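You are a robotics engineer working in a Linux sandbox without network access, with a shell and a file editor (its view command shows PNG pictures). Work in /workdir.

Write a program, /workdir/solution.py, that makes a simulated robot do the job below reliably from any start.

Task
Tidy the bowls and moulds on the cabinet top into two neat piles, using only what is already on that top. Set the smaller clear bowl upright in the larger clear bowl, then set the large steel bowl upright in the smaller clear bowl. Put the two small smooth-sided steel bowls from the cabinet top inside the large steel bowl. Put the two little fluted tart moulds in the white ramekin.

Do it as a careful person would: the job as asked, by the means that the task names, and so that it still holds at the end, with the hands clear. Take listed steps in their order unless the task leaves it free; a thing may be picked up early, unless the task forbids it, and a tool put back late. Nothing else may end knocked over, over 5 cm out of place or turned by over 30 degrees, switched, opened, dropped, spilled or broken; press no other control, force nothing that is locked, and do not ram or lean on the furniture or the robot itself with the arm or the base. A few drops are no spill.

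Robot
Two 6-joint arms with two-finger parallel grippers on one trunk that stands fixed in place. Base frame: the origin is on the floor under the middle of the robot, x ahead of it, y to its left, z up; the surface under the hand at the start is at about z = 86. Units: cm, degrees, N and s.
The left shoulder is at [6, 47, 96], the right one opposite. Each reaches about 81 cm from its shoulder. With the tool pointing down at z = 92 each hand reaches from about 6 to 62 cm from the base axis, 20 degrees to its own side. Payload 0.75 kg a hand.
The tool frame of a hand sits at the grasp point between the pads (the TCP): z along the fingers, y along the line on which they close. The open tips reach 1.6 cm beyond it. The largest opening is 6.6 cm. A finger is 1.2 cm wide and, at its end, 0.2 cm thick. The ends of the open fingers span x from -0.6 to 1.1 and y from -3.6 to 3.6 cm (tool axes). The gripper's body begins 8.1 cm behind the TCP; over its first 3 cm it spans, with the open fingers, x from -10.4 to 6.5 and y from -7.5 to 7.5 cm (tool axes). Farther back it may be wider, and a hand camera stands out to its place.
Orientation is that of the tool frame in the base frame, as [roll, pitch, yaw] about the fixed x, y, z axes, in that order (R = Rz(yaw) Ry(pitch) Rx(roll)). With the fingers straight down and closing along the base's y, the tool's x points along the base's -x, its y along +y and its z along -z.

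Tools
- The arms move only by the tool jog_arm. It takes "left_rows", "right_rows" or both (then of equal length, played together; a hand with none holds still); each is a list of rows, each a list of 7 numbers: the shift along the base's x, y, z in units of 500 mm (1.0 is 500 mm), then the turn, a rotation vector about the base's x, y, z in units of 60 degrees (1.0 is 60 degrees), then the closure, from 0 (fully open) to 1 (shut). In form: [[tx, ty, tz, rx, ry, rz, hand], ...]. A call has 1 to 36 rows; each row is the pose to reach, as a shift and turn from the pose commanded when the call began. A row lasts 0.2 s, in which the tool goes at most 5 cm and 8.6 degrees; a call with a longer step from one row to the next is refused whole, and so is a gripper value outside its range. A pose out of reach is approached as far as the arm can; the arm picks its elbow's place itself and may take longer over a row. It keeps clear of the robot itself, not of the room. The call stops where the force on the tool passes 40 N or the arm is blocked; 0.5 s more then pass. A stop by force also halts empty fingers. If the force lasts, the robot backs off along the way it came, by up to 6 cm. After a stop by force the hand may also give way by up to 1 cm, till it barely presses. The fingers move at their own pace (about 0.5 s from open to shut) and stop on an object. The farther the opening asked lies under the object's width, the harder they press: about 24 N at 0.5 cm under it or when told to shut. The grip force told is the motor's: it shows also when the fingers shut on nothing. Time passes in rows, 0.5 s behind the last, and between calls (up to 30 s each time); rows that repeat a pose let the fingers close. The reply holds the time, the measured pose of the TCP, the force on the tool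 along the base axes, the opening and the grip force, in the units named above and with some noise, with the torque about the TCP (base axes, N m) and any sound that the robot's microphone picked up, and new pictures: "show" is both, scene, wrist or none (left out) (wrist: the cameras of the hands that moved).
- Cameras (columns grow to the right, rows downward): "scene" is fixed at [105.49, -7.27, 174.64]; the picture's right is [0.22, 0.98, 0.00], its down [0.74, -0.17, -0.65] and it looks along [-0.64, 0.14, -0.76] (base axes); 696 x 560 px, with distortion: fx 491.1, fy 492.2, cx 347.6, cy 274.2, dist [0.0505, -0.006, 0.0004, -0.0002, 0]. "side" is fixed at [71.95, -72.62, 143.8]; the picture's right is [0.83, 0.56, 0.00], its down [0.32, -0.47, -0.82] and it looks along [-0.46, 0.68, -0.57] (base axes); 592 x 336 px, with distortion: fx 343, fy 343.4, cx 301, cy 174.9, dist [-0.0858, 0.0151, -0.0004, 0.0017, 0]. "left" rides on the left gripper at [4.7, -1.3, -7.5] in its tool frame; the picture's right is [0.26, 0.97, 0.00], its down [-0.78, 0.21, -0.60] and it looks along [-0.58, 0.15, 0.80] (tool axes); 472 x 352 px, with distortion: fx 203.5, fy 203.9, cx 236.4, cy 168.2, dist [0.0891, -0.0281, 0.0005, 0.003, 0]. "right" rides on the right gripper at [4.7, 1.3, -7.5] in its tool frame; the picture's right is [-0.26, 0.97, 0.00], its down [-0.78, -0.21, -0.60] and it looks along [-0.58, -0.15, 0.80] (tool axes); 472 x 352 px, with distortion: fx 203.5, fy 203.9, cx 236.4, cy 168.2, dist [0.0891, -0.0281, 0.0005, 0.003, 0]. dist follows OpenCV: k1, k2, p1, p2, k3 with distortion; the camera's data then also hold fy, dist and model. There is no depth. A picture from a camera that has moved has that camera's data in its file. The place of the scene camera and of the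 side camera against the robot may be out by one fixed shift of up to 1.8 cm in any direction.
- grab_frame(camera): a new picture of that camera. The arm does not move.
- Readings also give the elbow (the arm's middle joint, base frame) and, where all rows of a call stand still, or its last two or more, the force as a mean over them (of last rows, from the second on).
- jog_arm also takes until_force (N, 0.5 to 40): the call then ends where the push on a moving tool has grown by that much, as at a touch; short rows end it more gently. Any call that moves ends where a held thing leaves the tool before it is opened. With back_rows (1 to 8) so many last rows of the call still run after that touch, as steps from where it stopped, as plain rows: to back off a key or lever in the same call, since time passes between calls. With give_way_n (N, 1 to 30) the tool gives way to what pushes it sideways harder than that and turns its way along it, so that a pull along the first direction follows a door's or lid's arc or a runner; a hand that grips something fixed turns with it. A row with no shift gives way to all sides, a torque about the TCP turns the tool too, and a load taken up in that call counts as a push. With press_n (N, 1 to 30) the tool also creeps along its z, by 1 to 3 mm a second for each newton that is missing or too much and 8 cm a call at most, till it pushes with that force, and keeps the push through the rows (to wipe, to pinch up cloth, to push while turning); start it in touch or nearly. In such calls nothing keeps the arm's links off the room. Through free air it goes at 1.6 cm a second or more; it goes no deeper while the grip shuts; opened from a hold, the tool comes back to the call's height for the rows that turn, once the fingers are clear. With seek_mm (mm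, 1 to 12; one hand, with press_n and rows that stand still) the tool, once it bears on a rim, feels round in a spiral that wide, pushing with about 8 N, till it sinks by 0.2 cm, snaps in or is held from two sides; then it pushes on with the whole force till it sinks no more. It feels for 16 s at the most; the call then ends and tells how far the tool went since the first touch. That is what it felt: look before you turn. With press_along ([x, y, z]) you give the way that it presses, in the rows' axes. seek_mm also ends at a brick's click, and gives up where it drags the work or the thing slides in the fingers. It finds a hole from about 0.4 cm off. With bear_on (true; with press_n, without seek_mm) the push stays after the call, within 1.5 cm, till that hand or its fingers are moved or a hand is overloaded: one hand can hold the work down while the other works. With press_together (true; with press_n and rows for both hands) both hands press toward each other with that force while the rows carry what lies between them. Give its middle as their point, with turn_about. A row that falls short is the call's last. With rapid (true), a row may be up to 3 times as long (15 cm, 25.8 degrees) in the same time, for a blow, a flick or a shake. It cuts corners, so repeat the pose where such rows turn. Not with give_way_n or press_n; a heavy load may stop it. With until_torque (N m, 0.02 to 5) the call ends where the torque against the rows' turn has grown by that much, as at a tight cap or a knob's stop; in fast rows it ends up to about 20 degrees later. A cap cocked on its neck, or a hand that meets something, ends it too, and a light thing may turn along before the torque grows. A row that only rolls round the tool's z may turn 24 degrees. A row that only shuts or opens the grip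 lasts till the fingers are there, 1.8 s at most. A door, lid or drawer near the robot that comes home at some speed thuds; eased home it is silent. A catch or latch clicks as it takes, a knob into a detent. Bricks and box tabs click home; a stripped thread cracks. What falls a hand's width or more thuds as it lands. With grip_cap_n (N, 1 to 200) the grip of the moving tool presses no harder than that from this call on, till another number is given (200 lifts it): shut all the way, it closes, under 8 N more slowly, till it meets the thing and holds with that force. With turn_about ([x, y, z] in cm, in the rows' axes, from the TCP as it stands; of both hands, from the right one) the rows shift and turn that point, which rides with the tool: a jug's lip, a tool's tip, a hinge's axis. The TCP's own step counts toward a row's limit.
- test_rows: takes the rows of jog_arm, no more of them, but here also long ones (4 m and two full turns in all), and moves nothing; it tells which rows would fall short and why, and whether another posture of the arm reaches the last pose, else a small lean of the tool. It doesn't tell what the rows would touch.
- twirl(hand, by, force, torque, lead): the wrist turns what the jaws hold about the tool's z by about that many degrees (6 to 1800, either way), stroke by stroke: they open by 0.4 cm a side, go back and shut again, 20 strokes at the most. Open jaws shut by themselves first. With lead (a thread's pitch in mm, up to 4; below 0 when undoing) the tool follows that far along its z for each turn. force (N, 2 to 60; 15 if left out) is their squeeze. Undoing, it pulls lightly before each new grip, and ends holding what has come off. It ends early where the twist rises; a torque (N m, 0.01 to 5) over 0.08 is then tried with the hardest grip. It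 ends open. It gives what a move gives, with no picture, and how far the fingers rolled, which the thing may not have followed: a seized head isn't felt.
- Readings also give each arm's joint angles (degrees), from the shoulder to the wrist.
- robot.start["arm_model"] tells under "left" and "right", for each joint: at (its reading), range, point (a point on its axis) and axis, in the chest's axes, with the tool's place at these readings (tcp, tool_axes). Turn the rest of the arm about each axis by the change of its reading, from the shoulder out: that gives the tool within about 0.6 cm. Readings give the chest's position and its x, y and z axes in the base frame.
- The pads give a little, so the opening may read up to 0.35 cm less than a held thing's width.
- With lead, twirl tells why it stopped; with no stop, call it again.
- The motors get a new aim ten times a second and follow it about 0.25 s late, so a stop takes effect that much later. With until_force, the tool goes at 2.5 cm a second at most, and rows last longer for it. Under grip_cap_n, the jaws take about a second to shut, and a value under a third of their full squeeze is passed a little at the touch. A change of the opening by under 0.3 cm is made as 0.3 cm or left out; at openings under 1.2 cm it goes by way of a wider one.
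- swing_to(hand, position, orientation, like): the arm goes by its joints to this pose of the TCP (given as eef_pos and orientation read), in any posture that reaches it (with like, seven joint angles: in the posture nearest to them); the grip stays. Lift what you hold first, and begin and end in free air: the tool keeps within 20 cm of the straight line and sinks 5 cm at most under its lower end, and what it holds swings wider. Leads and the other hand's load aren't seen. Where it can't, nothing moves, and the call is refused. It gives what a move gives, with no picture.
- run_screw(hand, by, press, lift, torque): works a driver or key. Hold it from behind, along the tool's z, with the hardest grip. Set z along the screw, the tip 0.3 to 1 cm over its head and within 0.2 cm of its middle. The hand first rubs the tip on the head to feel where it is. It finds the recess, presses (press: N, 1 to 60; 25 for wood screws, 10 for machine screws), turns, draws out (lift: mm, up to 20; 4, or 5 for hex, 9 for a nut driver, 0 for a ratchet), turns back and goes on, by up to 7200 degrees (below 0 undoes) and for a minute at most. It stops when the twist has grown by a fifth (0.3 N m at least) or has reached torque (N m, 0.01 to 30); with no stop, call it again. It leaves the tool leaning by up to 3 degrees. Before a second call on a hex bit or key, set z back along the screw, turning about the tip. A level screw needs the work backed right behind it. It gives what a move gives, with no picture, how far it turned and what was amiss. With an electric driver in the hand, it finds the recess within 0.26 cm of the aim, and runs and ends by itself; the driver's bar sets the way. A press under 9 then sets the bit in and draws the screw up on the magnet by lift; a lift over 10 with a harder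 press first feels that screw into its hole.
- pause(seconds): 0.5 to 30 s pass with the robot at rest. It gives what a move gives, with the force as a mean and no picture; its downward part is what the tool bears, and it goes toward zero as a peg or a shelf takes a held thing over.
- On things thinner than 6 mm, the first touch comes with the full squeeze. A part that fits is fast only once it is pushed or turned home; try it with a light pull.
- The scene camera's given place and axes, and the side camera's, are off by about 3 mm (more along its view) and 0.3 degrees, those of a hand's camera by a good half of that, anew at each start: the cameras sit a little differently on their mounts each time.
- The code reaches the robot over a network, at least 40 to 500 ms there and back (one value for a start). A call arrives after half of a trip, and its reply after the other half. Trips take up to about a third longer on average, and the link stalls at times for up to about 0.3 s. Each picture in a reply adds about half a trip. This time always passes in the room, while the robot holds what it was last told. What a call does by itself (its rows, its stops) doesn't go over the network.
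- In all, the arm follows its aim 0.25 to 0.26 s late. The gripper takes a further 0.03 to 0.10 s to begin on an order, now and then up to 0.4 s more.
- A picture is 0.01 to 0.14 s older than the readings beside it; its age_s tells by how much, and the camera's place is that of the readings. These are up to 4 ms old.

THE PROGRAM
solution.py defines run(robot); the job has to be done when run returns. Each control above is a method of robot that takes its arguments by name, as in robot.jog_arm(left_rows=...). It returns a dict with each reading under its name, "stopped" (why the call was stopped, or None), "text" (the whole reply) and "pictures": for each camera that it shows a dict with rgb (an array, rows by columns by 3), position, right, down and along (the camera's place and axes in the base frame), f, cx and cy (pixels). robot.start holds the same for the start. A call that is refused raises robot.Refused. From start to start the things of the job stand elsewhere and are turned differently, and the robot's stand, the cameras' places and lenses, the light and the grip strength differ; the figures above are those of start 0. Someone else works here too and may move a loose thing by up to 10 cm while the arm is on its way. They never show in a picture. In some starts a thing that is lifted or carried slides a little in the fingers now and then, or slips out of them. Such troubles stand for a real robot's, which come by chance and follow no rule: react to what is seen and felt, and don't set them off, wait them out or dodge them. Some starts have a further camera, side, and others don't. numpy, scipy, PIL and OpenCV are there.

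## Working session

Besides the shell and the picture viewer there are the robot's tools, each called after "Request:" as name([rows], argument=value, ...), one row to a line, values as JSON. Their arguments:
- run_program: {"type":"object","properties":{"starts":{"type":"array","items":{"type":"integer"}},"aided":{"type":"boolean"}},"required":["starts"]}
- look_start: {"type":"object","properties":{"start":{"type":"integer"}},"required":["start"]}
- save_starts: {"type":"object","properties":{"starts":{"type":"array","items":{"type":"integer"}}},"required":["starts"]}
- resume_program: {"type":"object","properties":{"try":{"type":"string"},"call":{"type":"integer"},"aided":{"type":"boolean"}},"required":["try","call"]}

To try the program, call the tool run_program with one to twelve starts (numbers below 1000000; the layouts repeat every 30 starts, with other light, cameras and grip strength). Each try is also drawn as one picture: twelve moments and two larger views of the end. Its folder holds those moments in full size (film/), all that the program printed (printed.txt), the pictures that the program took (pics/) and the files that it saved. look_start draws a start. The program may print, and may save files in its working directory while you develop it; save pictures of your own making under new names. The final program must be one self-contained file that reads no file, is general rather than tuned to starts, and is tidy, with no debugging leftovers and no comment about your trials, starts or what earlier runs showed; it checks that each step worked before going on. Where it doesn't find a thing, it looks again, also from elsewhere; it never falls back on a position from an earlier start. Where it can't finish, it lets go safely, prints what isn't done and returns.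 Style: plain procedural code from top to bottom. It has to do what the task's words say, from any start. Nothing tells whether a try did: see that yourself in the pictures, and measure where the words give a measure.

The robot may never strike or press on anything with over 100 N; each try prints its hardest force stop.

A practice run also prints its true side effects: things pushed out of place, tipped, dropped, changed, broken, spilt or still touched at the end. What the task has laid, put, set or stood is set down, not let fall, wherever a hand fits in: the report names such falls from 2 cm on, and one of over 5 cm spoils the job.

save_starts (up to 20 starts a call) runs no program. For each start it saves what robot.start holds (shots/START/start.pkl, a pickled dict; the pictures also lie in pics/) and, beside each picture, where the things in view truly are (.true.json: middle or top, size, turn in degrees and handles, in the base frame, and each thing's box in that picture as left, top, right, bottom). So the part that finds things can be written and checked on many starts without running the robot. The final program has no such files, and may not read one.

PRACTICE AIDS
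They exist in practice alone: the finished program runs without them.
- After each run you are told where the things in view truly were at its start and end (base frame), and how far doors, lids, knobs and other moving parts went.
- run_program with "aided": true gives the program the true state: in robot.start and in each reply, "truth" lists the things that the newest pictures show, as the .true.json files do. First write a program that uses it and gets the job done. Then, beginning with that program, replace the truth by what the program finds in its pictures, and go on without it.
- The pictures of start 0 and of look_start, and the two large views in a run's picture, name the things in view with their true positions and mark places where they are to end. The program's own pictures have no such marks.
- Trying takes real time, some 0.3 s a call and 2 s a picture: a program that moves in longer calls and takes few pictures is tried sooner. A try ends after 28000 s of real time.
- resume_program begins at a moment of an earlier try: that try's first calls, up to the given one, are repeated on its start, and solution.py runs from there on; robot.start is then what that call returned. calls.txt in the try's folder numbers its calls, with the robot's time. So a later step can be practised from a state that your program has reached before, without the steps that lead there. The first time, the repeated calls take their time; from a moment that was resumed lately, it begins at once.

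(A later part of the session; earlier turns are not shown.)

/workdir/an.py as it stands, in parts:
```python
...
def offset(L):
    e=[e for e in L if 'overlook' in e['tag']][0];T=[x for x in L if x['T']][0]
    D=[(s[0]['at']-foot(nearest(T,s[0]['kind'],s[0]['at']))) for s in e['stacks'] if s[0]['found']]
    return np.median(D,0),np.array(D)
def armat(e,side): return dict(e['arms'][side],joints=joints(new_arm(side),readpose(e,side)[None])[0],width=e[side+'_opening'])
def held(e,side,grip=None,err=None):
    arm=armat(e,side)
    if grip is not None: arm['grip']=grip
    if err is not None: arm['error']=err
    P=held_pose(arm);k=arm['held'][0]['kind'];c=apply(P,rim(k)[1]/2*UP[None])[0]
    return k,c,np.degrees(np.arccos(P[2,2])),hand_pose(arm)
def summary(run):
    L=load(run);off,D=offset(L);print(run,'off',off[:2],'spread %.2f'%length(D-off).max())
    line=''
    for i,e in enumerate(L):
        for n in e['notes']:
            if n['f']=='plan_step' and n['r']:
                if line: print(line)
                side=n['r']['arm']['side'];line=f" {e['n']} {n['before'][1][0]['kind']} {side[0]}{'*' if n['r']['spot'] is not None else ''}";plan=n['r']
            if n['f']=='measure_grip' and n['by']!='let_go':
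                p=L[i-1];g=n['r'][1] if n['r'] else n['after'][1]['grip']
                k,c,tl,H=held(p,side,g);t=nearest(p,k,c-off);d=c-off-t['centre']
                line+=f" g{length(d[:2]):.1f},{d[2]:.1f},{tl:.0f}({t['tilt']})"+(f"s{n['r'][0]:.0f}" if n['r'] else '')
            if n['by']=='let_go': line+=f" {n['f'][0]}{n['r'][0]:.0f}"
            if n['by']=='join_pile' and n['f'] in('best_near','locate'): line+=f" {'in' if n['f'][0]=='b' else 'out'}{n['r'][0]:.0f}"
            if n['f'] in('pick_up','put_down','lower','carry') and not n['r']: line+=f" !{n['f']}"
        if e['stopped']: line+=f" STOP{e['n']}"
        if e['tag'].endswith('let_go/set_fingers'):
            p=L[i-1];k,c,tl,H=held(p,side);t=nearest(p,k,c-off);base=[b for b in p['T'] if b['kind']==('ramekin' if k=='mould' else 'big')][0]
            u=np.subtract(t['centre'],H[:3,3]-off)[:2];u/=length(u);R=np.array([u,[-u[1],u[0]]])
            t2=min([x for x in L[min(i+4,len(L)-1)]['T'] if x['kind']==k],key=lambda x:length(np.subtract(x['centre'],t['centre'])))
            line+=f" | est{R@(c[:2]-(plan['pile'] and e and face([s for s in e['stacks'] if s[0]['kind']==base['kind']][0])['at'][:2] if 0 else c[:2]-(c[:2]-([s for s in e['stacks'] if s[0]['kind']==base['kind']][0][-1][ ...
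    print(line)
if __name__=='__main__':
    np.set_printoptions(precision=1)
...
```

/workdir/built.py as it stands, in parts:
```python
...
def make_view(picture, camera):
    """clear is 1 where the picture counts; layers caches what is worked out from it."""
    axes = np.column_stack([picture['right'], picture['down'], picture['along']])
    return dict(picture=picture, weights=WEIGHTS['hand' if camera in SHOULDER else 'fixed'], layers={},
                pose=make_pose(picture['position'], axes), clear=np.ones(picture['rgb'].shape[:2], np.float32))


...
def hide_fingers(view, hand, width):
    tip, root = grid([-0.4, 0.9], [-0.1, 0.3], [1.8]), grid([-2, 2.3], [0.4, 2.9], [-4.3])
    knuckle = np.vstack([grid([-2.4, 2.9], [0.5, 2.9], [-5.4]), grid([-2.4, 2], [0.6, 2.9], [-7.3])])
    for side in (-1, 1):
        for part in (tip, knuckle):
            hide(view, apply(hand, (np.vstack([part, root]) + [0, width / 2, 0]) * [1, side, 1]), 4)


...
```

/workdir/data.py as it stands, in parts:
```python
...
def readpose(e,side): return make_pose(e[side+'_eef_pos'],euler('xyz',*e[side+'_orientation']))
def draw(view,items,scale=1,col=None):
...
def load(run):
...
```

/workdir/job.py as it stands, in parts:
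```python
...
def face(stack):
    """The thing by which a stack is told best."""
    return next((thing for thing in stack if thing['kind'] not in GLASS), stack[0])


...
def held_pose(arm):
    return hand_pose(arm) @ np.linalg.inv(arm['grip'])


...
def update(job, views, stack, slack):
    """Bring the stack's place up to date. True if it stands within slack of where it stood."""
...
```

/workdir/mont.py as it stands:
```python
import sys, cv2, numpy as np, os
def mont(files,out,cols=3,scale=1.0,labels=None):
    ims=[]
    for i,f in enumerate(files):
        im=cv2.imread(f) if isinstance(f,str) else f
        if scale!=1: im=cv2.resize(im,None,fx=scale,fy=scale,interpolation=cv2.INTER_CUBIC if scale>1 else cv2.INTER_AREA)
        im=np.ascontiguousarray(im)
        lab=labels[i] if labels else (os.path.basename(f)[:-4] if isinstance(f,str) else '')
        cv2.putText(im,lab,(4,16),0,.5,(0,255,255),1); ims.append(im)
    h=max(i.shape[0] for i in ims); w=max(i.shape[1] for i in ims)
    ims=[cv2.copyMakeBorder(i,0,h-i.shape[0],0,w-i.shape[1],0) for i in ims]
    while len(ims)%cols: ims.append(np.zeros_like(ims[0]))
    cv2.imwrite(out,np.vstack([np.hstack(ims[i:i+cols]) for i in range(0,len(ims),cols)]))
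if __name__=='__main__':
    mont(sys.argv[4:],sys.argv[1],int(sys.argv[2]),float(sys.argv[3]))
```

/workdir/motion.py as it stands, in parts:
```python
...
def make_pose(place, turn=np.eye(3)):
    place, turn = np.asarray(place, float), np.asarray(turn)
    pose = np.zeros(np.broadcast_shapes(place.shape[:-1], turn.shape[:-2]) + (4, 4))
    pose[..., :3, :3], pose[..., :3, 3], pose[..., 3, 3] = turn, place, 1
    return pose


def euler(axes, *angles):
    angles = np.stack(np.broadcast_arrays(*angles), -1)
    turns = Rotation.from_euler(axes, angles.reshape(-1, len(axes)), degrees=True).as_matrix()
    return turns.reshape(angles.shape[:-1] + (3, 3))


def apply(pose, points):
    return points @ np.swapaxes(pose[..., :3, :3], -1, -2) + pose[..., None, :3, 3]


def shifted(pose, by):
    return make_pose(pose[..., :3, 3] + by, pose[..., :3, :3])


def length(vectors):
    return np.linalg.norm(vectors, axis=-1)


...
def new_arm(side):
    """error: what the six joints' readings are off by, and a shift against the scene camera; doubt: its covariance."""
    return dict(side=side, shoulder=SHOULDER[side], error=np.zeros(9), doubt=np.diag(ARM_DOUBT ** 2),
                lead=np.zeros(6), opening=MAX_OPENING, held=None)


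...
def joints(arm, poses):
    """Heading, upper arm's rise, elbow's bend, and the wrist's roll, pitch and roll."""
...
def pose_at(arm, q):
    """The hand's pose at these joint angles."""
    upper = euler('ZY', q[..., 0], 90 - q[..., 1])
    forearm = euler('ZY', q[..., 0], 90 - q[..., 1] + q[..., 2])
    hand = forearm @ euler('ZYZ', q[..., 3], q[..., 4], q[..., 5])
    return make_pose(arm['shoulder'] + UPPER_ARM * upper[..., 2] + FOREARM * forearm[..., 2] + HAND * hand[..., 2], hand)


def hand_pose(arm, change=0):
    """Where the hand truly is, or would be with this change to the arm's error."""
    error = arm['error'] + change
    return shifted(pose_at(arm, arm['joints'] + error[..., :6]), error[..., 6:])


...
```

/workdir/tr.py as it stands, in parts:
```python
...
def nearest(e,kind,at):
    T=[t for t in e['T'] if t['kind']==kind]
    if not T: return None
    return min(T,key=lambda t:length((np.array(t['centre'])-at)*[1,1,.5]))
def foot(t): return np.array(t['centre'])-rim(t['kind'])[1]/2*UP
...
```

```bash
cd /workdir && cat > vw.py <<'E'
from an import *
from mont import mont
def view_of(L,n,cam,post=True):
    e=L[n];v=make_view(pic(e,cam),cam)
    if cam in SHOULDER:
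        arm=armat(e,cam)
        if post: arm['error']=L[n+1]['arms'][cam]['error']
        H=hand_pose(arm);v['pose']=H@np.linalg.inv(readpose(e,cam))@v['pose'];hide_fingers(v,H,e[cam+'_opening'])
    else: v['pose']=shifted(v['pose'],e['shifts'][cam])
    return v
def shown(L,n):
    e=L[n];cam=e['call']['camera'];v=view_of(L,n,cam);m=n+1
    while 'camera' in (L[m]['call'] or {}) and m<len(L)-1 and not L[m]['notes']: m+=1
    items=[(t['kind'],make_pose(t['at'])) for s in L[m]['stacks'] if s[0]['found'] for t in s if t['kind'] not in GLASS or face(s) is t]
    for side in SHOULDER:
        a=armat(e,side)
        if a['held']:
            g=[x['r'][1] for x in L[m]['notes'] if x['f']=='measure_grip'];a['grip']=g[0] if g else a['grip']
            if side==cam: a['error']=L[n+1]['arms'][cam]['error']
            items.append((a['held'][0]['kind'],held_pose(a)))
    im=draw(v,items,1.3 if cam in SHOULDER else 1.6)
    return im if cam in SHOULDER else im[170:627,250:863] if cam=='scene' else im[60:517,150:763]
if __name__=='__main__':
    ims=[];labs=[]
    for a in sys.argv[1:]:
        run,ns=a.split(':');L=load('runs/'+run.replace('_','_start'))
        for n in ns.split(','):
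            if not n.isdigit():
                tag,n0=n.split('@');n=next(e['n'] for e in L[int(n0):] if tag in e['tag'] and 'camera' in e['call'])
            ims.append(shown(L,int(n)));labs.append(f"{run}:{n} {L[int(n)]['tag']}")
    mont(ims,'v/a.png',3 if len(ims)>4 else 2,1,labs)
E
python3 vw.py 009_47:held@51,put_down/held@51 009_34:held@86 009_50:held@14,25,put_down/held@14 009_34:held@45,put_down/held@45 009_31:put_down/held@13
```

```text
Traceback (most recent call last):
  File "/workdir/vw.py", line 30, in <module>
    ims.append(shown(L,int(n)));labs.append(f"{run}:{n} {L[int(n)]['tag']}")
               ~~~~~^^^^^^^^^^
  File "/workdir/vw.py", line 12, in shown
    e=L[n];cam=e['call']['camera'];v=view_of(L,n,cam);m=n+1
               ~~~~~~~~~^^^^^^^^^^
KeyError: 'camera'
```

View /workdir/v/a.png

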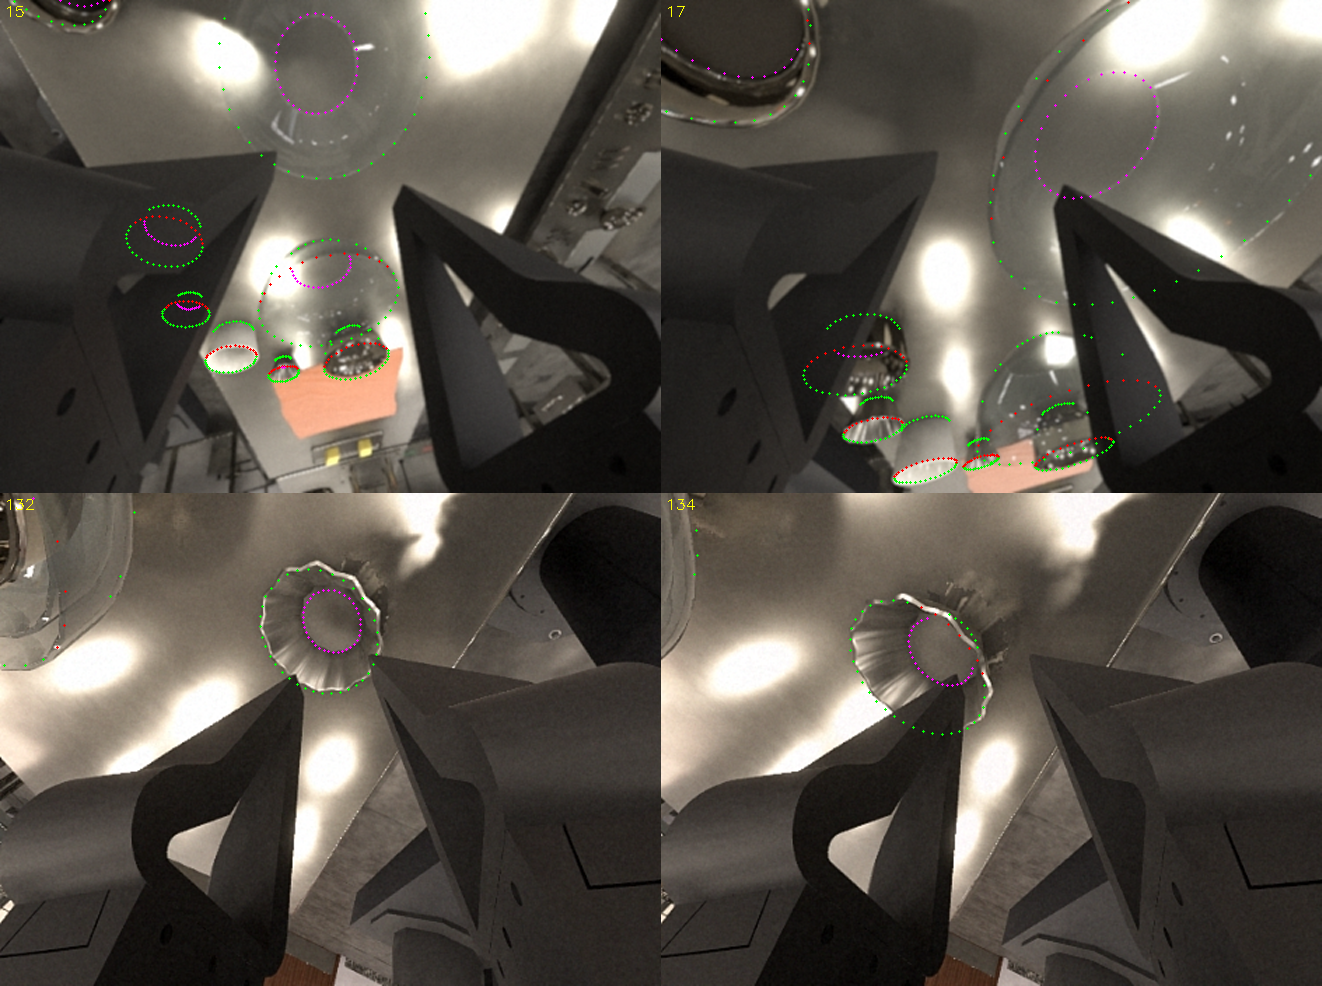

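```bash
cd /workdir && python3 vw.py 009_47:held@51,put_down/held@51 009_34:held@86 009_50:held@14,held_views/fixed@14,put_down/held@14 009_34:held@45,put_down/held@45 009_31:put_down/held@13
```

```text
(no output)
```

View /workdir/v/a.png

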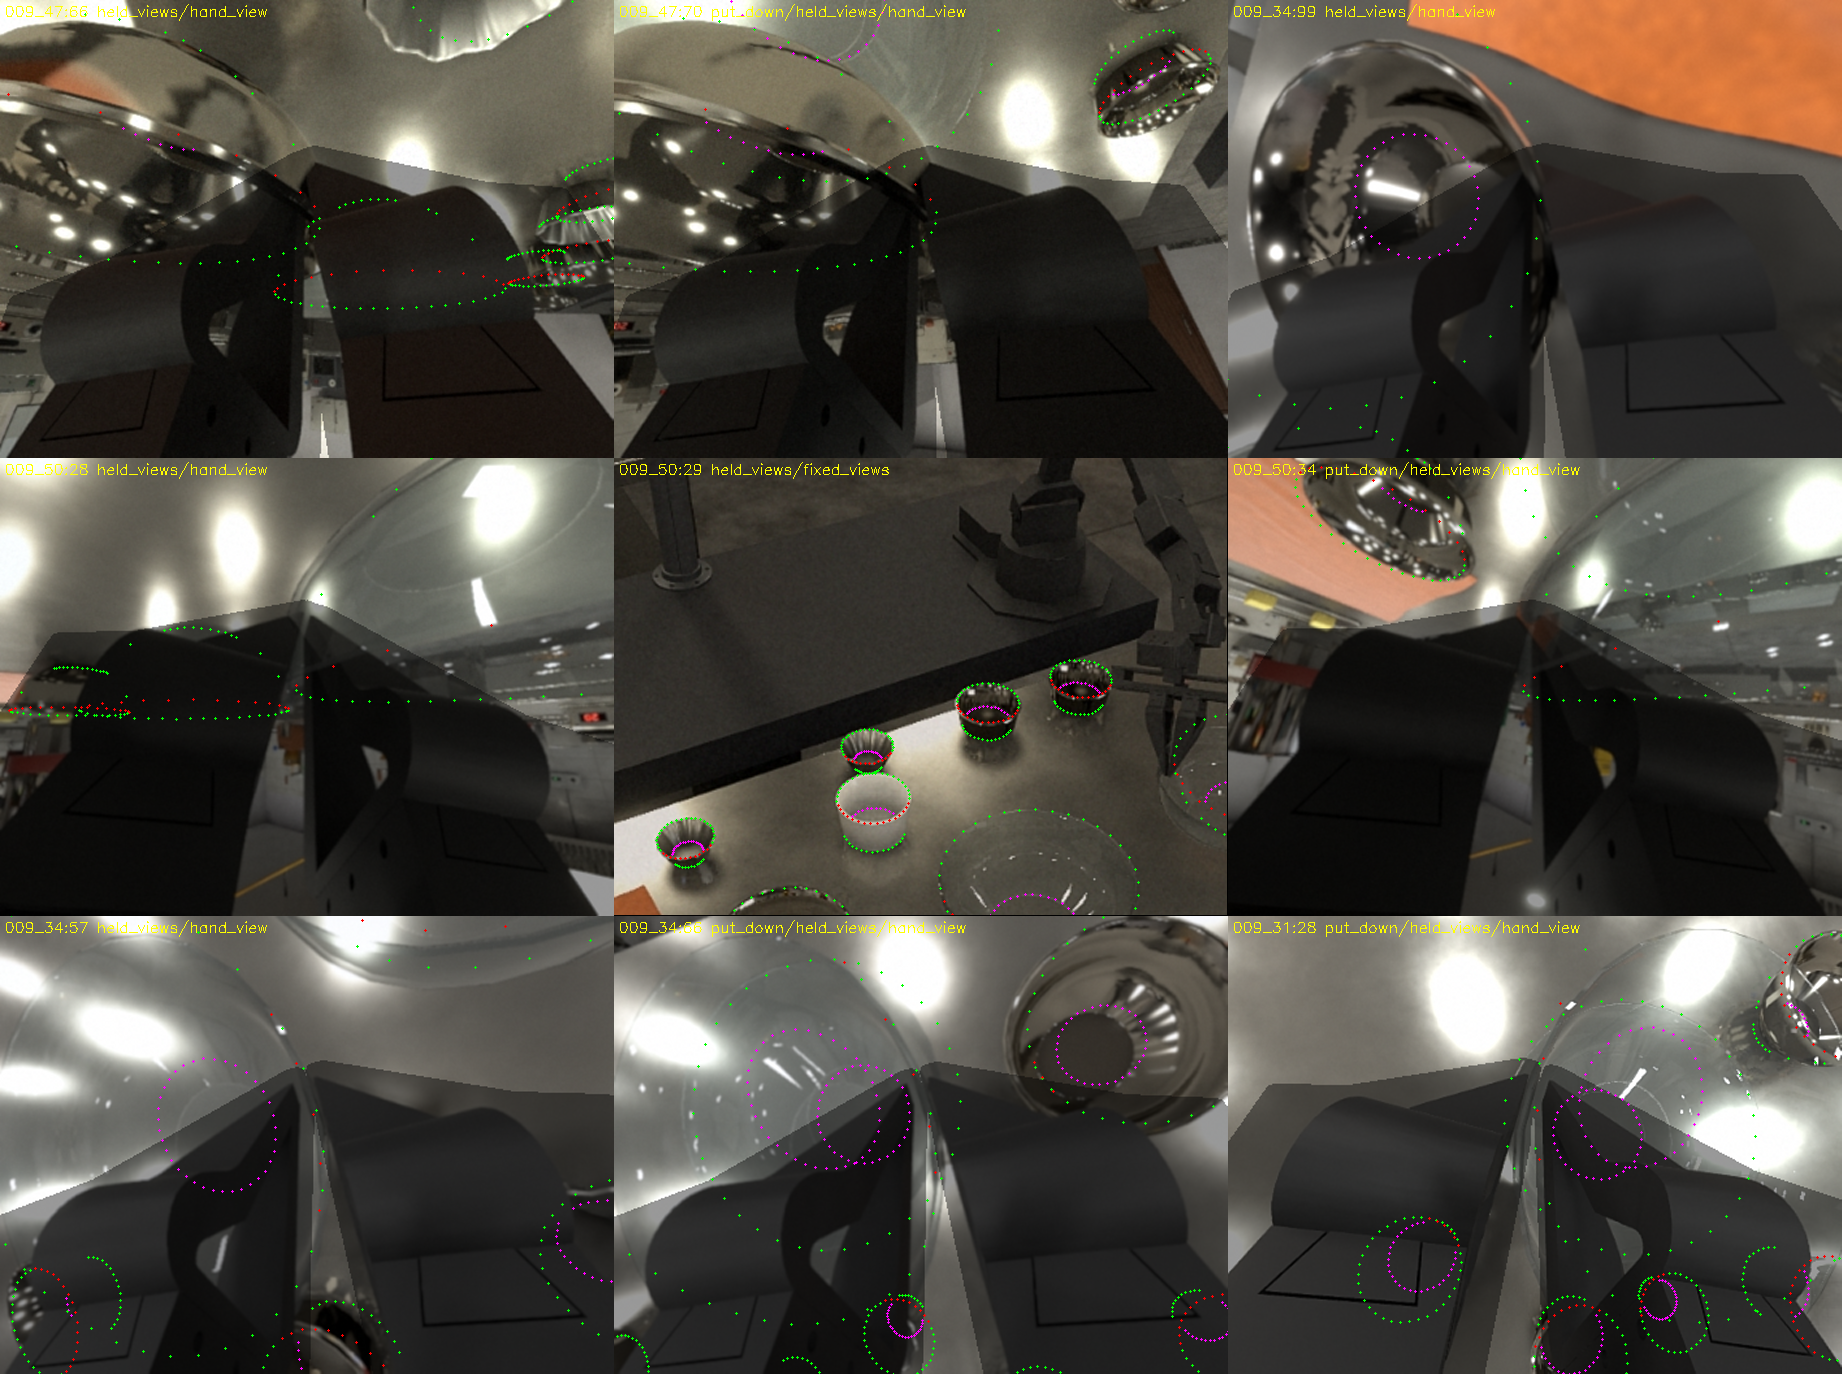

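```bash
cd /workdir && cat > push.py <<'E'
from an import *
def pushes(run,lim=.45):
    L=load(run);o=[]
    for a,b in zip(L,L[1:]):
        heldk=[x['held'][0]['kind'] for x in b.get('arms',{}).values() if x['held']]
        for k in KINDS:
            A=[t for t in a['T'] if t['kind']==k];B=[t for t in b['T'] if t['kind']==k]
            if k in heldk or not A or not B or (k in('mid','steel','cup') and any(length(np.subtract(t['centre'],u['centre'])[:2])<3 for t in B for u in b['T'] if u['kind']=='big') and k!='cup'): continue
            d=max(min(length(np.subtract(t['centre'],u['centre'])) for u in A) for t in B)
            if k=='cup' and any(x.startswith('big') and x.split()[1].startswith(str(b['n'])) for x in o): continue
            if d>(lim if k in('big','ramekin') else 1.2): o.append(f"{k} {b['n']}:{b['tag'].replace('/follow','').replace('put_down/','').replace('/fly/travel','')}{heldk or ''} {d:.1f}")
    print(run[5:],'; '.join(o).replace("'",''))
if __name__=='__main__':
    for g in sys.argv[1:]:
        for r in sorted(glob.glob('runs/'+g+'*')): pushes(r)
E
python3 push.py 009; python3 tr.py 009_start31 23 42 | cut -c1-200
```

```text
009_start31 big 32:lower/settle[mid] 1.3; big 72:lower[steel] 1.7
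009_start32 mid 24:pick_up/set_fingers 1.3; big 37:lower[mid] 0.5; big 40:let_go/set_fingers[mid] 0.5
009_start34 big 72:lower/settle[mid] 1.0; big 74:lower[mid] 0.9; big 106:lower[steel] 0.6; mould 208:pick_up/inspect 5.1
009_start36 
009_start37 
009_start38 
009_start40 
009_start47 big 39:lower[mid] 0.6; steel 64:pick_up/set_fingers 1.6
009_start50 mid 26:pick_up/set_fingers 2.5; big 41:lower[mid] 1.0; steel 83:pick_up 5.5; ramekin 203:let_go/set_fingers[mould] 0.5
009_start51 
009_start52 mould 154:pick_up/inspect 2.5; mould 155:pick_up/inspect/hand_view 2.7; ramekin 178:lower[mould] 0.9; ramekin 179:let_go/set_fingers[mould] 0.5
009_start58 cup 73:pick_up 10.0
23 pick_up/follow left 6 [63.86 22.94 93.77] w 0.81 F [ -2.   2. -10.]  [('mid', array([68.8 , 17.8 , 87.85]), 1)]
      pick_up True
24 held_views/hand_view left
25 held_views/fixed_views scene
      grip sc 15.5 [ 0.03  0.09 -0.32] [ 0.15  3.91 -5.96]
26 fixed_views scene
      locate ramekin 11.7 [ 39.98 -19.75] err [ 0.08 -1.25] update
      locate steel 6.5 [ 66.34 -30.3 ] err [ 0.04 -1.  ] update
      locate cup 0.0 [51.31 13.64] err [ 0.01 -0.96] update
      locate cup 3.0 [41.1   1.63] err [ 0.1  -1.57] update
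      locate mould 14.0 [ 39.95 -44.27] err [-0.05 -1.47] update
      locate mould 8.2 [41.83 -7.17] err [-0.17 -1.17] update
      locate big 15.2 [58.75 -5.61] err [ 0.25 -1.01] update
27 put_down/carry/travel/follow left 18 [ 58.61   3.49 104.72] w 0.81 F [-18.  18.  -7.]  [('mid', array([56.6 , -2.1 , 96.85]), 16)]
      carry True
28 put_down/held_views/hand_view left
29 put_down/held_views/fixed_views scene
      grip sc -2.0 [ 0.17 -0.03  0.18] [ 3.5   9.54 -5.09]
      sight big None  refine
30 put_down/still_there/fixed_views scene
      locate big 13.8 [58.86 -5.45] err [ 0.56 -1.05] update
31 put_down/lower/follow left 15 [59.11  2.61 99.2 ] w 0.78 F [ 8. -7.  7.]  [('mid', array([56.6 , -2.5 , 90.95]), 17)]
32 put_down/lower/settle/follow left 3 [58.87  2.43 98.28] w 0.78 F [-6.  6.  0.]  [('mid', array([56.2 , -2.6 , 90.05]), 18)]
33 put_down/lower/follow left 8 [59.78  2.08 95.24] w 0.78 F [-23.  22.   0.]  [('mid', array([57.3 , -3.3 , 87.35]), 15)]
      lower True
34 put_down/let_go/set_fingers left 2 [59.9   2.09 94.88] w 1.19 F [-10.   9.   2.]  [('mid', array([56.9 , -4.  , 86.35]), 0)]
35 put_down/let_go/follow left 7 [58.82  2.5  97.53] w 1.19 F [-4.  5. -9.]  [('mid', array([56.9 , -4.  , 86.35]), 0)]
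36 put_down/let_go/held_views/hand_view left
37 put_down/let_go/held_views/fixed_views scene
      grip sc -4.1 [ 0.1   0.06 -0.09] [-1.43  2.99 -5.63]
      rest -1.4
38 put_down/let_go/follow left 3 [58.83  2.54 98.31] w 1.19 F [ 14. -14.   6.] stopped in row 3 (left hand): the force on the tool passed its limit at 40 N (the readings are from after the stop); the 
39 put_down/let_go/follow left 3 [58.45  2.75 98.26] w 1.19 F [ 0. -1. -5.]  []
      put_down True
40 join_pile/inspect/fly/travel/follow left 8 [57.57  2.7  99.36] w 1.19 F [-22.  24.  -9.] stopped in row 4 (left hand): the force on the tool passed its limit at 40 N (the readings are from after th
41 join_pile/inspect/fly/travel/follow left 8 [ 44.04  -0.52 104.5 ] w 1.19 F [ 13. -22.   3.]  []
```

```bash
cd /workdir && python3 - <<'E'
from vw import *
ims=[];labs=[]
for s in (37,50,38,40):
    L=load(f'runs/009_start{s}')
    J=[e for e in L if e['tag']=='join_pile/inspect/hand_view'][3];side=J['call']['camera']
    ims.append(pic(J,side)['rgb'][:,:,::-1]);labs.append(f"{s} "+str([(t['centre'],t['tilt']) for t in J['T'] if t['kind']=='cup']))
mont(ims,'v/a.png',2,1.3,labs)
for r in sorted(glob.glob('runs/009*')+glob.glob('runs/007*')):
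    L=load(r);off,_=offset(L)
    for i,e in enumerate(L):
        if e['tag'].endswith('let_go/set_fingers'):
            side=[s for s in SHOULDER if s+'_rows' in e['call']][0];arm=e['arms'][side]
            C=sorted([t for t in L[i-1]['T'] if t['kind']=='cup'],key=lambda t:t['centre'][2])
            if arm['held'][0]['kind']=='cup' and C[0]['centre'][2]>88.5:
                k,c,tl,H=held(L[i-1],side);P=[s for s in e['stacks'] if s[0]['kind']=='big'][0]
                u=(c-H[:3,3])[:2];u/=length(u);R=np.array([u,[-u[1],u[0]]])
                seq=[sorted([t for t in L[j]['T'] if t['kind']=='cup'],key=lambda t:t['centre'][2]) for j in(i-1,i,i+1,i+6)]
                print(r[5:],'held err',R@(c-off-C[1]['centre'])[:2],'cup1 err',R@(P[-1]['at']-off-C[0]['centre'])[:2],'steel err',R@(P[2]['at']-off-nearest(e,'steel',c)['centre'])[:2],'est',R@(c-P[-1]['at'])[:2],' '.join(f"{R@np.subtract(s[1]['centre'],s[0]['centre'])[:2]}z{s[1]['centre'][2]}t{s[1]['tilt']}" for s in seq[::3]).replace('  ',' '))
E
```

```text
007_start3 held err [-0.28  0.08] cup1 err [ 0.13 -0.1 ] steel err [-0.2   0.08] est [-0.06 -0.08] [ 0.34 -0.25]z92.2t2 [ 0.41 -0.04]z92.1t1
009_start31 held err [-0.   -0.36] cup1 err [ 0.1  -0.19] steel err [-0.07  0.07] est [ 0.06 -0.02] [0.17 0.15]z92.7t6 [0.17 0.15]z92.1t4
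009_start32 held err [ 0.2  -0.12] cup1 err [-0.54  0.08] steel err [-0.11  0.49] est [-0.15 -0.08] [-0.89 0.11]z92.4t8 [-0.98 0.23]z92.2t9
009_start34 held err [ 0.84 -0.19] cup1 err [ 0.29 -0.09] steel err [ 0.09 -0.08] est [-0.35 -0.27] [-0.91 -0.17]z92.6t8 [-0.91 -0.37]z92.2t10
009_start36 held err [-0.11  0.01] cup1 err [-0.05  0.1 ] steel err [ 0.02 -0.11] est [-0.13  0.12] [-0.07 0.21]z92.1t1 [0.01 0.1 ]z92.1t2
009_start37 held err [ 0.37 -0.34] cup1 err [ 0.36 -0.02] steel err [0.05 0.17] est [-0.2   0.07] [-0.21 0.39]z92.2t9 [-0.01 0.4 ]z91.9t31
009_start38 held err [-0.05 -0.22] cup1 err [0.34 0.37] steel err [0.24 0.14] est [-0.38 -0.09] [0. 0.5]z92.4t11 [0.1 0.5]z91.9t22
009_start40 held err [ 0.17 -0.18] cup1 err [-0.43 -0.94] steel err [ 0.07 -0.21] est [-0.14 -0.08] [-0.74 -0.84]z92.7t7 [-0.59 -0.67]z92.1t9
009_start47 held err [0.06 0.32] cup1 err [-0.23 -0.12] steel err [ 0.07 -0.03] est [ 0.08 -0.05] [-0.21 -0.49]z92.1t7 [-0.31 -0.39]z92.1t6
009_start50 held err [0.93 0.01] cup1 err [-0.44 -0.84] steel err [ 0.01 -0.07] est [ 0.04 -0.08] [-1.32 -0.93]z92.7t9 [-0.49 -0.15]z91.8t29
009_start51 held err [ 0.41 -0.11] cup1 err [0.05 0.12] steel err [-0.03 -0.09] est [-0.33 -0.4 ] [-0.69 -0.18]z92.8t10 [-0.56 -0.36]z92.1t18
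009_start52 held err [0.49 0.13] cup1 err [0.37 0.14] steel err [0.16 0.06] est [ 0.11 -0.21] [-0.02 -0.2 ]z93.2t9 [0.21 0.08]z92.0t6
009_start58 held err [ 0.66 -0.41] cup1 err [ 0.45 -0.09] steel err [ 0.26 -0.02] est [-0.18  0.06] [-0.39 0.37]z92.4t6 [-0.16 0.39]z92.1t7
```

View /workdir/v/a.png

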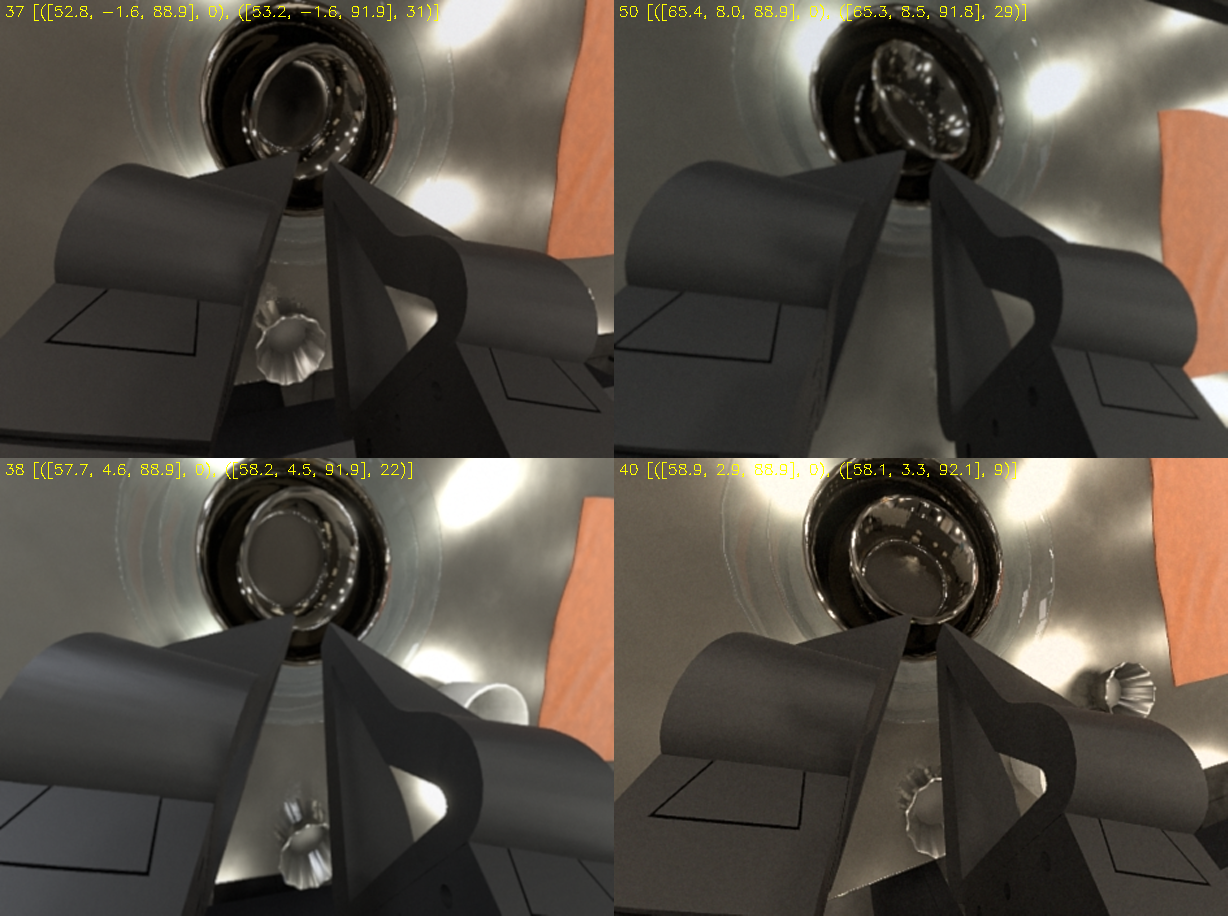

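```bash
cd /workdir && mkdir -p keep && cp w_fixed.pkl keep/w_fixed1.pkl && cp w_hand.pkl keep/w_hand1.pkl && cp built.py keep/built_009.py && export OMP_NUM_THREADS=1 OPENBLAS_NUM_THREADS=1; time (python3 train.py fixed 007_start3 009 > /tmp/tf.txt 2>&1 &  python3 train.py hand 007_start3 009 > /tmp/th.txt 2>&1; wait); cat /tmp/tf.txt /tmp/th.txt
```

```text
ramekin 388 pos [ 1.4  4.4  6.1 11. ] neg [ 2.   1.1  0.1 -1. ] err [0.19, 0.39, 0.56]
steel 365 pos [ 1.3  3.9  6.3 12.4] neg [ 2.7  1.6  0.4 -0.7] err [0.2, 0.35, 0.48]
cup 400 pos [-9.5  1.   4.8  9.3] neg [ 4.9  2.9  1.  -0.3] err [0.19, 0.34, 0.53]
mould 607 pos [-7.3  0.8  3.6  7.8] neg [5.5 5.  2.7 0.9] err [0.12, 0.3, 0.8]
big 144 pos [-4.4 -3.   3.  11.2] neg [ 3.4  2.4  1.2 -0.4] err [0.11, 0.25, 0.48]
mid 139 pos [-5.2 -1.7  1.8 10.2] neg [ 3.7  3.2  1.6 -0.6] err [0.11, 0.36, 0.92]
ramekin 146 pos [-4.7 -1.4  1.6  7.2] neg [ 2.   1.1  0.4 -0.2] err [0.12, 0.35, 0.77]
steel 178 pos [-8.5 -6.   0.5  9.1] neg [2.6 1.2 0.7 0.1] err [0.0, 0.4, 0.8]
cup 260 pos [-7.6 -2.   2.   5.7] neg [8.9 7.5 6.7 2.8] err [0.0, 0.52, 1.35]
mould 264 pos [-8.5 -5.   0.   5.5] neg [9.4 7.9 5.6 2.5] err [0.0, 0.4, 1.83]
big 43 pos [-11.4 -10.8  -3.7   1.8] neg [ 1.9  1.5  1.2 -0. ] err [0.11, 0.53, 0.93]
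mid 94 pos [-8.4 -5.1 -1.9  2.8] neg [4.4 2.7 1.8 0.6] err [0.05, 0.47, 1.16]
real	5m42.834s
user	9m54.799s
sys	0m6.005s
```

```bash
cd /workdir && python3 vw.py 009_37:pick_up/hand_view@110,put_down/held@110 009_50:put_down/held@145 009_58:inspect@102,put_down/held@102 009_34:put_down/held@180
```

```text
(no output)
```

View /workdir/v/a.png

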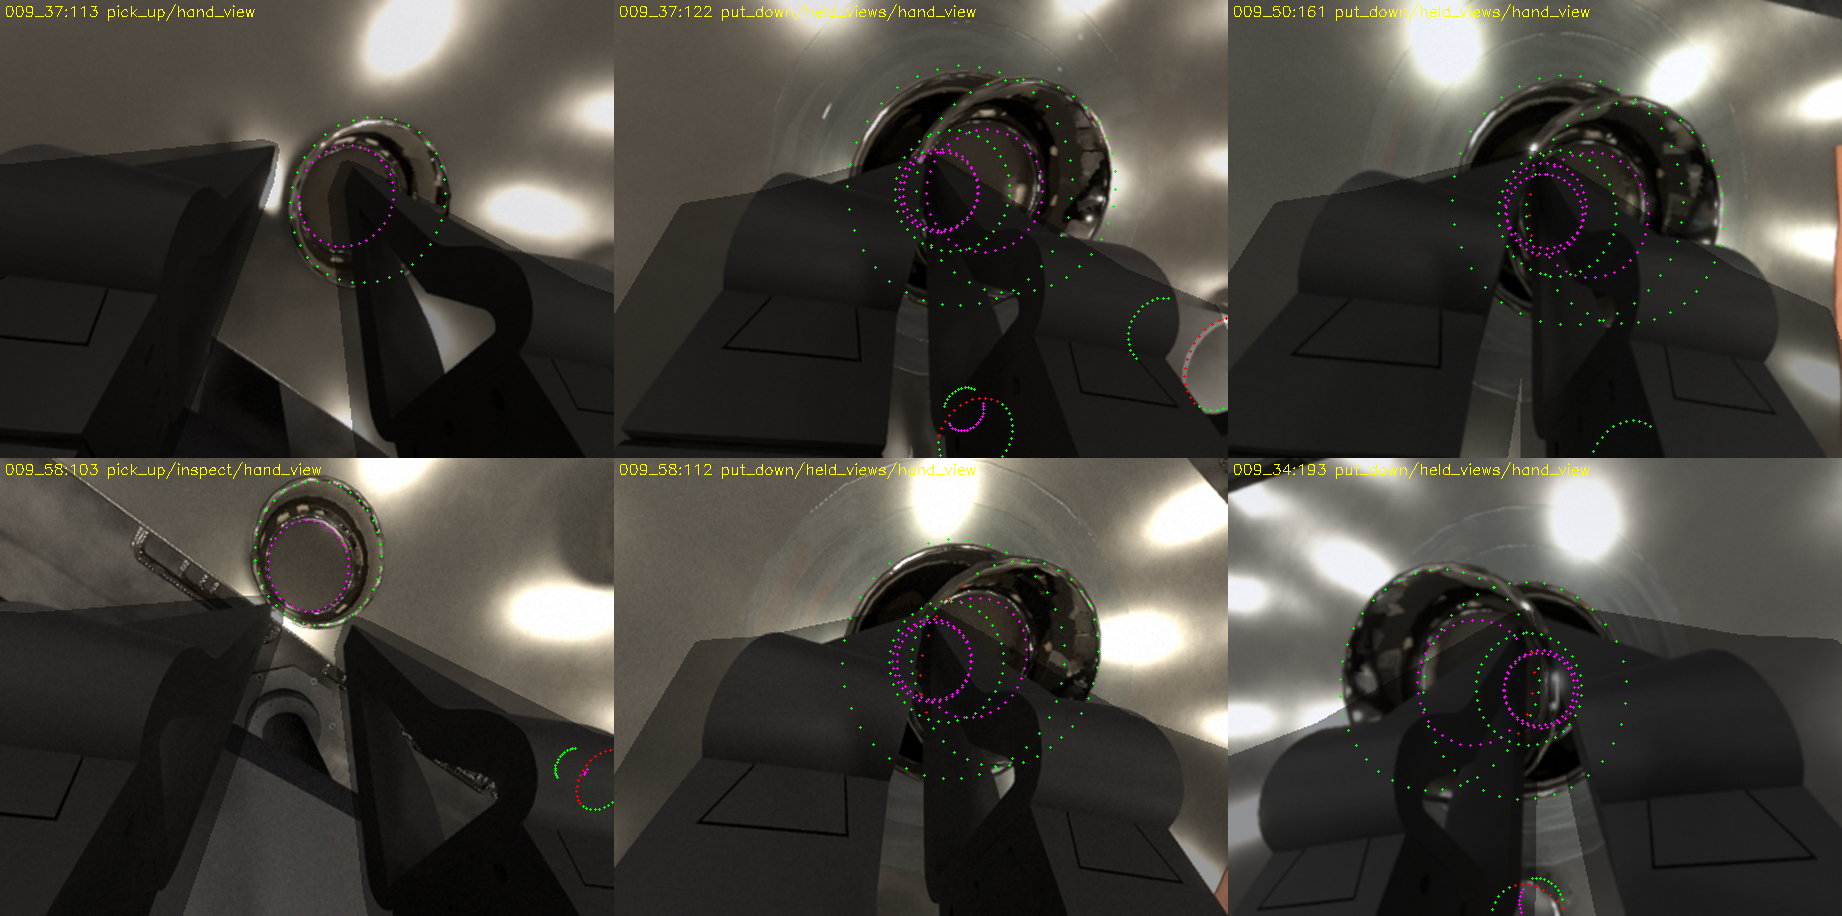

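```bash
cd /workdir && cat > sag.py <<'E'
from an import *
from scipy.optimize import least_squares
def gather(run):
    L=load(run);O={s:[] for s in SHOULDER};dirn={s:np.zeros(6) for s in SHOULDER};prev={s:joints(new_arm(s),readpose(L[0],s)[None])[0] for s in SHOULDER}
    for i,e in enumerate(L):
        for n in e['notes']:
            if n['f']=='climb': c=n['r']
            if n['f']=='sight' and n['r'] is not None and c[0]>3:
                side=n['before'][1]['side'];th=n['before'][4];p=L[i-1];arm=dict(armat(p,side),error=n['before'][1]['error']);k=th['kind']
                t=nearest(p,k,th['at'])
                if t['tilt']>3 or k in GLASS or t.get('stale'): continue
                mid=.8*rim(k)[1]*UP;H=hand_pose(arm);ph=apply(np.linalg.inv(H),(th['at']+mid+c[1])[None])[0];cam=apply(np.linalg.inv(H),n['before'][2]['pose'][None,:3,3])[0]
                O[side].append(dict(q=arm['joints'],ph=ph,cam=cam,true=foot(t)+mid,d=dirn[side].copy(),kind=k,n=i,by=n['by'],load=arm['held'][0]['kind'] if arm['held'] else None,F=p[side+'_ft_force'],tag=p['tag']))
        for s in SHOULDER:
            q=joints(new_arm(s),readpose(e,s)[None])[0];dq=(q-prev[s]+180)%360-180;dirn[s]=np.clip(dirn[s]+dq/.7,-1,1);prev[s]=q
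    return O
if __name__=='__main__':
    D={r:gather(r) for r in sorted(glob.glob('runs/009*')+glob.glob('runs/007*'))};pickle.dump(D,open('sag.pkl','wb'))
    print([(len(o['left']),len(o['right'])) for o in D.values()])
E
python3 sag.py; cat > sag2.py <<'E'
from an import *
from scipy.optimize import least_squares
D=pickle.load(open('sag.pkl','rb'))
sets=[(r,s,O[s]) for r,O in D.items() for s in SHOULDER if len(O[s])>=6]
def torques(side,q):
    arm=new_arm(side);H=pose_at(arm,q);up=euler('ZY',q[:,0],90-q[:,1]);fo=euler('ZY',q[:,0],90-q[:,1]+q[:,2]);w=fo@euler('Z',q[:,3])
    axes=[None,-up[:,:,1],fo[:,:,1],fo[:,:,2],w[:,:,1],H[:,:3,2]]
    g=np.array([0,0,-1.]);arm_=[UPPER_ARM*up[:,:,2],FOREARM*fo[:,:,2],10*H[:,:3,2]+0*H[:,:3,0]]
    tq=lambda ax,r:np.einsum('ni,ni->n',ax,np.cross(r,g))/30
    return {'2u':(1,tq(axes[1],arm_[0])),'2f':(1,tq(axes[1],arm_[1]+.6*arm_[2])),'3f':(2,tq(axes[2],arm_[1]+.6*arm_[2])),'4h':(3,tq(axes[3],3*arm_[2])),'5h':(4,tq(axes[4],3*arm_[2])),
            '5c':(4,tq(axes[4],30*H[:,:3,0])),'6c':(5,tq(axes[5],30*H[:,:3,0]))}
def prep(side,O):
    q=np.array([o['q'] for o in O]);F=torques(side,q);d=np.array([o['d'] for o in O])
    F.update({f'b{j+1}':(j,d[:,j]) for j in range(6)})
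    for j in range(6): F[f's{j+1}']=(j,np.sin(np.radians(q[:,j])));F[f'c{j+1}']=(j,np.cos(np.radians(q[:,j])))
    ph=np.array([o['ph'] for o in O]);cam=np.array([o['cam'] for o in O]);T=np.array([o['true'] for o in O]);arm=new_arm(side)
    def P(dq):
        H=pose_at(arm,q+dq);return np.einsum('nij,nj->ni',H[:,:3,:3],ph)+H[:,:3,3]
    p0=P(0);H=pose_at(arm,q);ray=np.einsum('nij,nj->ni',H[:,:3,:3],ph-cam);dist=length(ray);ray/=dist[:,None]
    Wt=(np.eye(3)-.8*ray[:,:,None]*ray[:,None])/np.maximum(.15,.008*dist)[:,None,None]
    J=np.stack([(P(.01*np.eye(6)[j])-p0)/.01 for j in range(6)],-1)
    Js=np.concatenate([J,np.tile(np.eye(3),(len(q),1,1))],-1)
    return dict(r=np.einsum('nij,nj->ni',Wt,T-p0),J=Wt@Js,F=F,O=O,sig=np.maximum(.15,.008*dist))
S=[prep(s,O) for r,s,O in sets]
def solve(glob_,loc=(),ls=1,show=False):
    prior=np.r_[[1.2,1.2,1.2,2,2,3],[.15,.15,.2],[ls]*len(loc)];G=len(glob_);A=np.eye(G)/100;b=np.zeros(G);keep=[]
    for s in S:
        col=lambda k:(s['J'][:,:,s['F'][k][0]]*s['F'][k][1][:,None]).ravel()
        X=np.column_stack([s['J'].reshape(-1,9)]+[col(k) for k in loc])*prior;r=s['r'].ravel();w=np.repeat(s.get('w',np.ones(len(r)//3)),3)
        K=np.linalg.inv(X@X.T+np.diag(1/w));Z=np.column_stack([col(k) for k in glob_]) if G else np.zeros((len(r),0));A+=Z.T@K@Z;b+=Z.T@K@r;keep.append((K,Z,r))
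    g=np.linalg.solve(A,b);ll=0;E=[]
    for s,(K,Z,r) in zip(S,keep):
        x=r-Z@g;ll+=-.5*x@K@x+.5*np.linalg.slogdet(K)[1];a=K@x;ns=np.repeat([o['n'] for o in s['O']],3);e=np.zeros(len(r))
        for n in set(ns): m=ns==n;e[m]=np.linalg.solve(K[np.ix_(m,m)],a[m])
        s['e']=length(e.reshape(-1,3));E+=[x*sg for x,sg,o in zip(s['e'],s['sig'],s['O']) if sg<.2]
    if show: print(glob_,loc,'ll %.0f'%ll,'loo',np.percentile(E,[50,90]).round(2).tolist(),[f'{x:.2f}±{y:.2f}' for x,y in zip(g,np.sqrt(np.diag(np.linalg.inv(A))))])
    return ll
solve([])
for s in S: s['w']=1/np.maximum(1,(s['e']/3)**2)
solve([],show=True);ch=[]
for _ in range(7):
    ch.append(max((k for k in S[0]['F'] if k not in ch),key=lambda k:solve(ch+[k])));solve(ch,show=True)
lc=[]
for _ in range(4):
    lc.append(max((k for k in S[0]['F'] if k not in lc),key=lambda k:solve(ch,lc+[k],.5)));solve(ch,lc,.5,True)
E
python3 sag2.py
```

```text
[(7, 15), (5, 11), (9, 12), (14, 7), (4, 16), (9, 12), (5, 14), (10, 9), (11, 15), (1, 13), (15, 7), (4, 13), (10, 6), (9, 13)]
[] () ll -617 loo [0.25, 0.53] []
['6c'] () ll -610 loo [0.24, 0.51] ['3.95±1.05']
['6c', '5h'] () ll -607 loo [0.24, 0.51] ['4.00±1.05', '0.34±0.14']
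['6c', '5h', '4h'] () ll -606 loo [0.24, 0.5] ['4.10±1.06', '0.37±0.14', '0.20±0.16']
['6c', '5h', '4h', 's1'] () ll -605 loo [0.24, 0.5] ['4.15±1.06', '0.37±0.14', '0.25±0.17', '-0.16±0.11']
['6c', '5h', '4h', 's1', 'c1'] () ll -604 loo [0.24, 0.49] ['3.90±1.07', '0.35±0.14', '0.27±0.17', '-0.26±0.13', '-0.21±0.12']
['6c', '5h', '4h', 's1', 'c1', 's4'] () ll -602 loo [0.24, 0.52] ['3.89±1.07', '0.35±0.14', '1.73±0.98', '-0.28±0.13', '-0.20±0.12', '1.33±0.88']
['6c', '5h', '4h', 's1', 'c1', 's4', 'b5'] () ll -602 loo [0.24, 0.51] ['3.76±1.07', '0.40±0.15', '1.81±0.98', '-0.29±0.13', '-0.21±0.12', '1.42±0.89', '0.03±0.03']
['6c', '5h', '4h', 's1', 'c1', 's4', 'b5'] ['c1'] ll -600 loo [0.24, 0.51] ['3.61±1.08', '0.39±0.15', '1.53±1.01', '-0.19±0.15', '-0.07±0.17', '1.22±0.91', '0.03±0.03']
['6c', '5h', '4h', 's1', 'c1', 's4', 'b5'] ['c1', 's4'] ll -600 loo [0.23, 0.5] ['3.61±1.09', '0.39±0.15', '1.76±1.04', '-0.23±0.15', '-0.08±0.17', '1.42±0.94', '0.03±0.03']
['6c', '5h', '4h', 's1', 'c1', 's4', 'b5'] ['c1', 's4', 'c4'] ll -599 loo [0.23, 0.5] ['3.58±1.09', '0.39±0.15', '1.81±1.05', '-0.23±0.15', '-0.08±0.17', '1.45±0.94', '0.03±0.03']
['6c', '5h', '4h', 's1', 'c1', 's4', 'b5'] ['c1', 's4', 'c4', '5h'] ll -599 loo [0.23, 0.5] ['3.68±1.09', '0.41±0.19', '1.80±1.05', '-0.23±0.15', '-0.08±0.17', '1.44±0.95', '0.03±0.03']
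```

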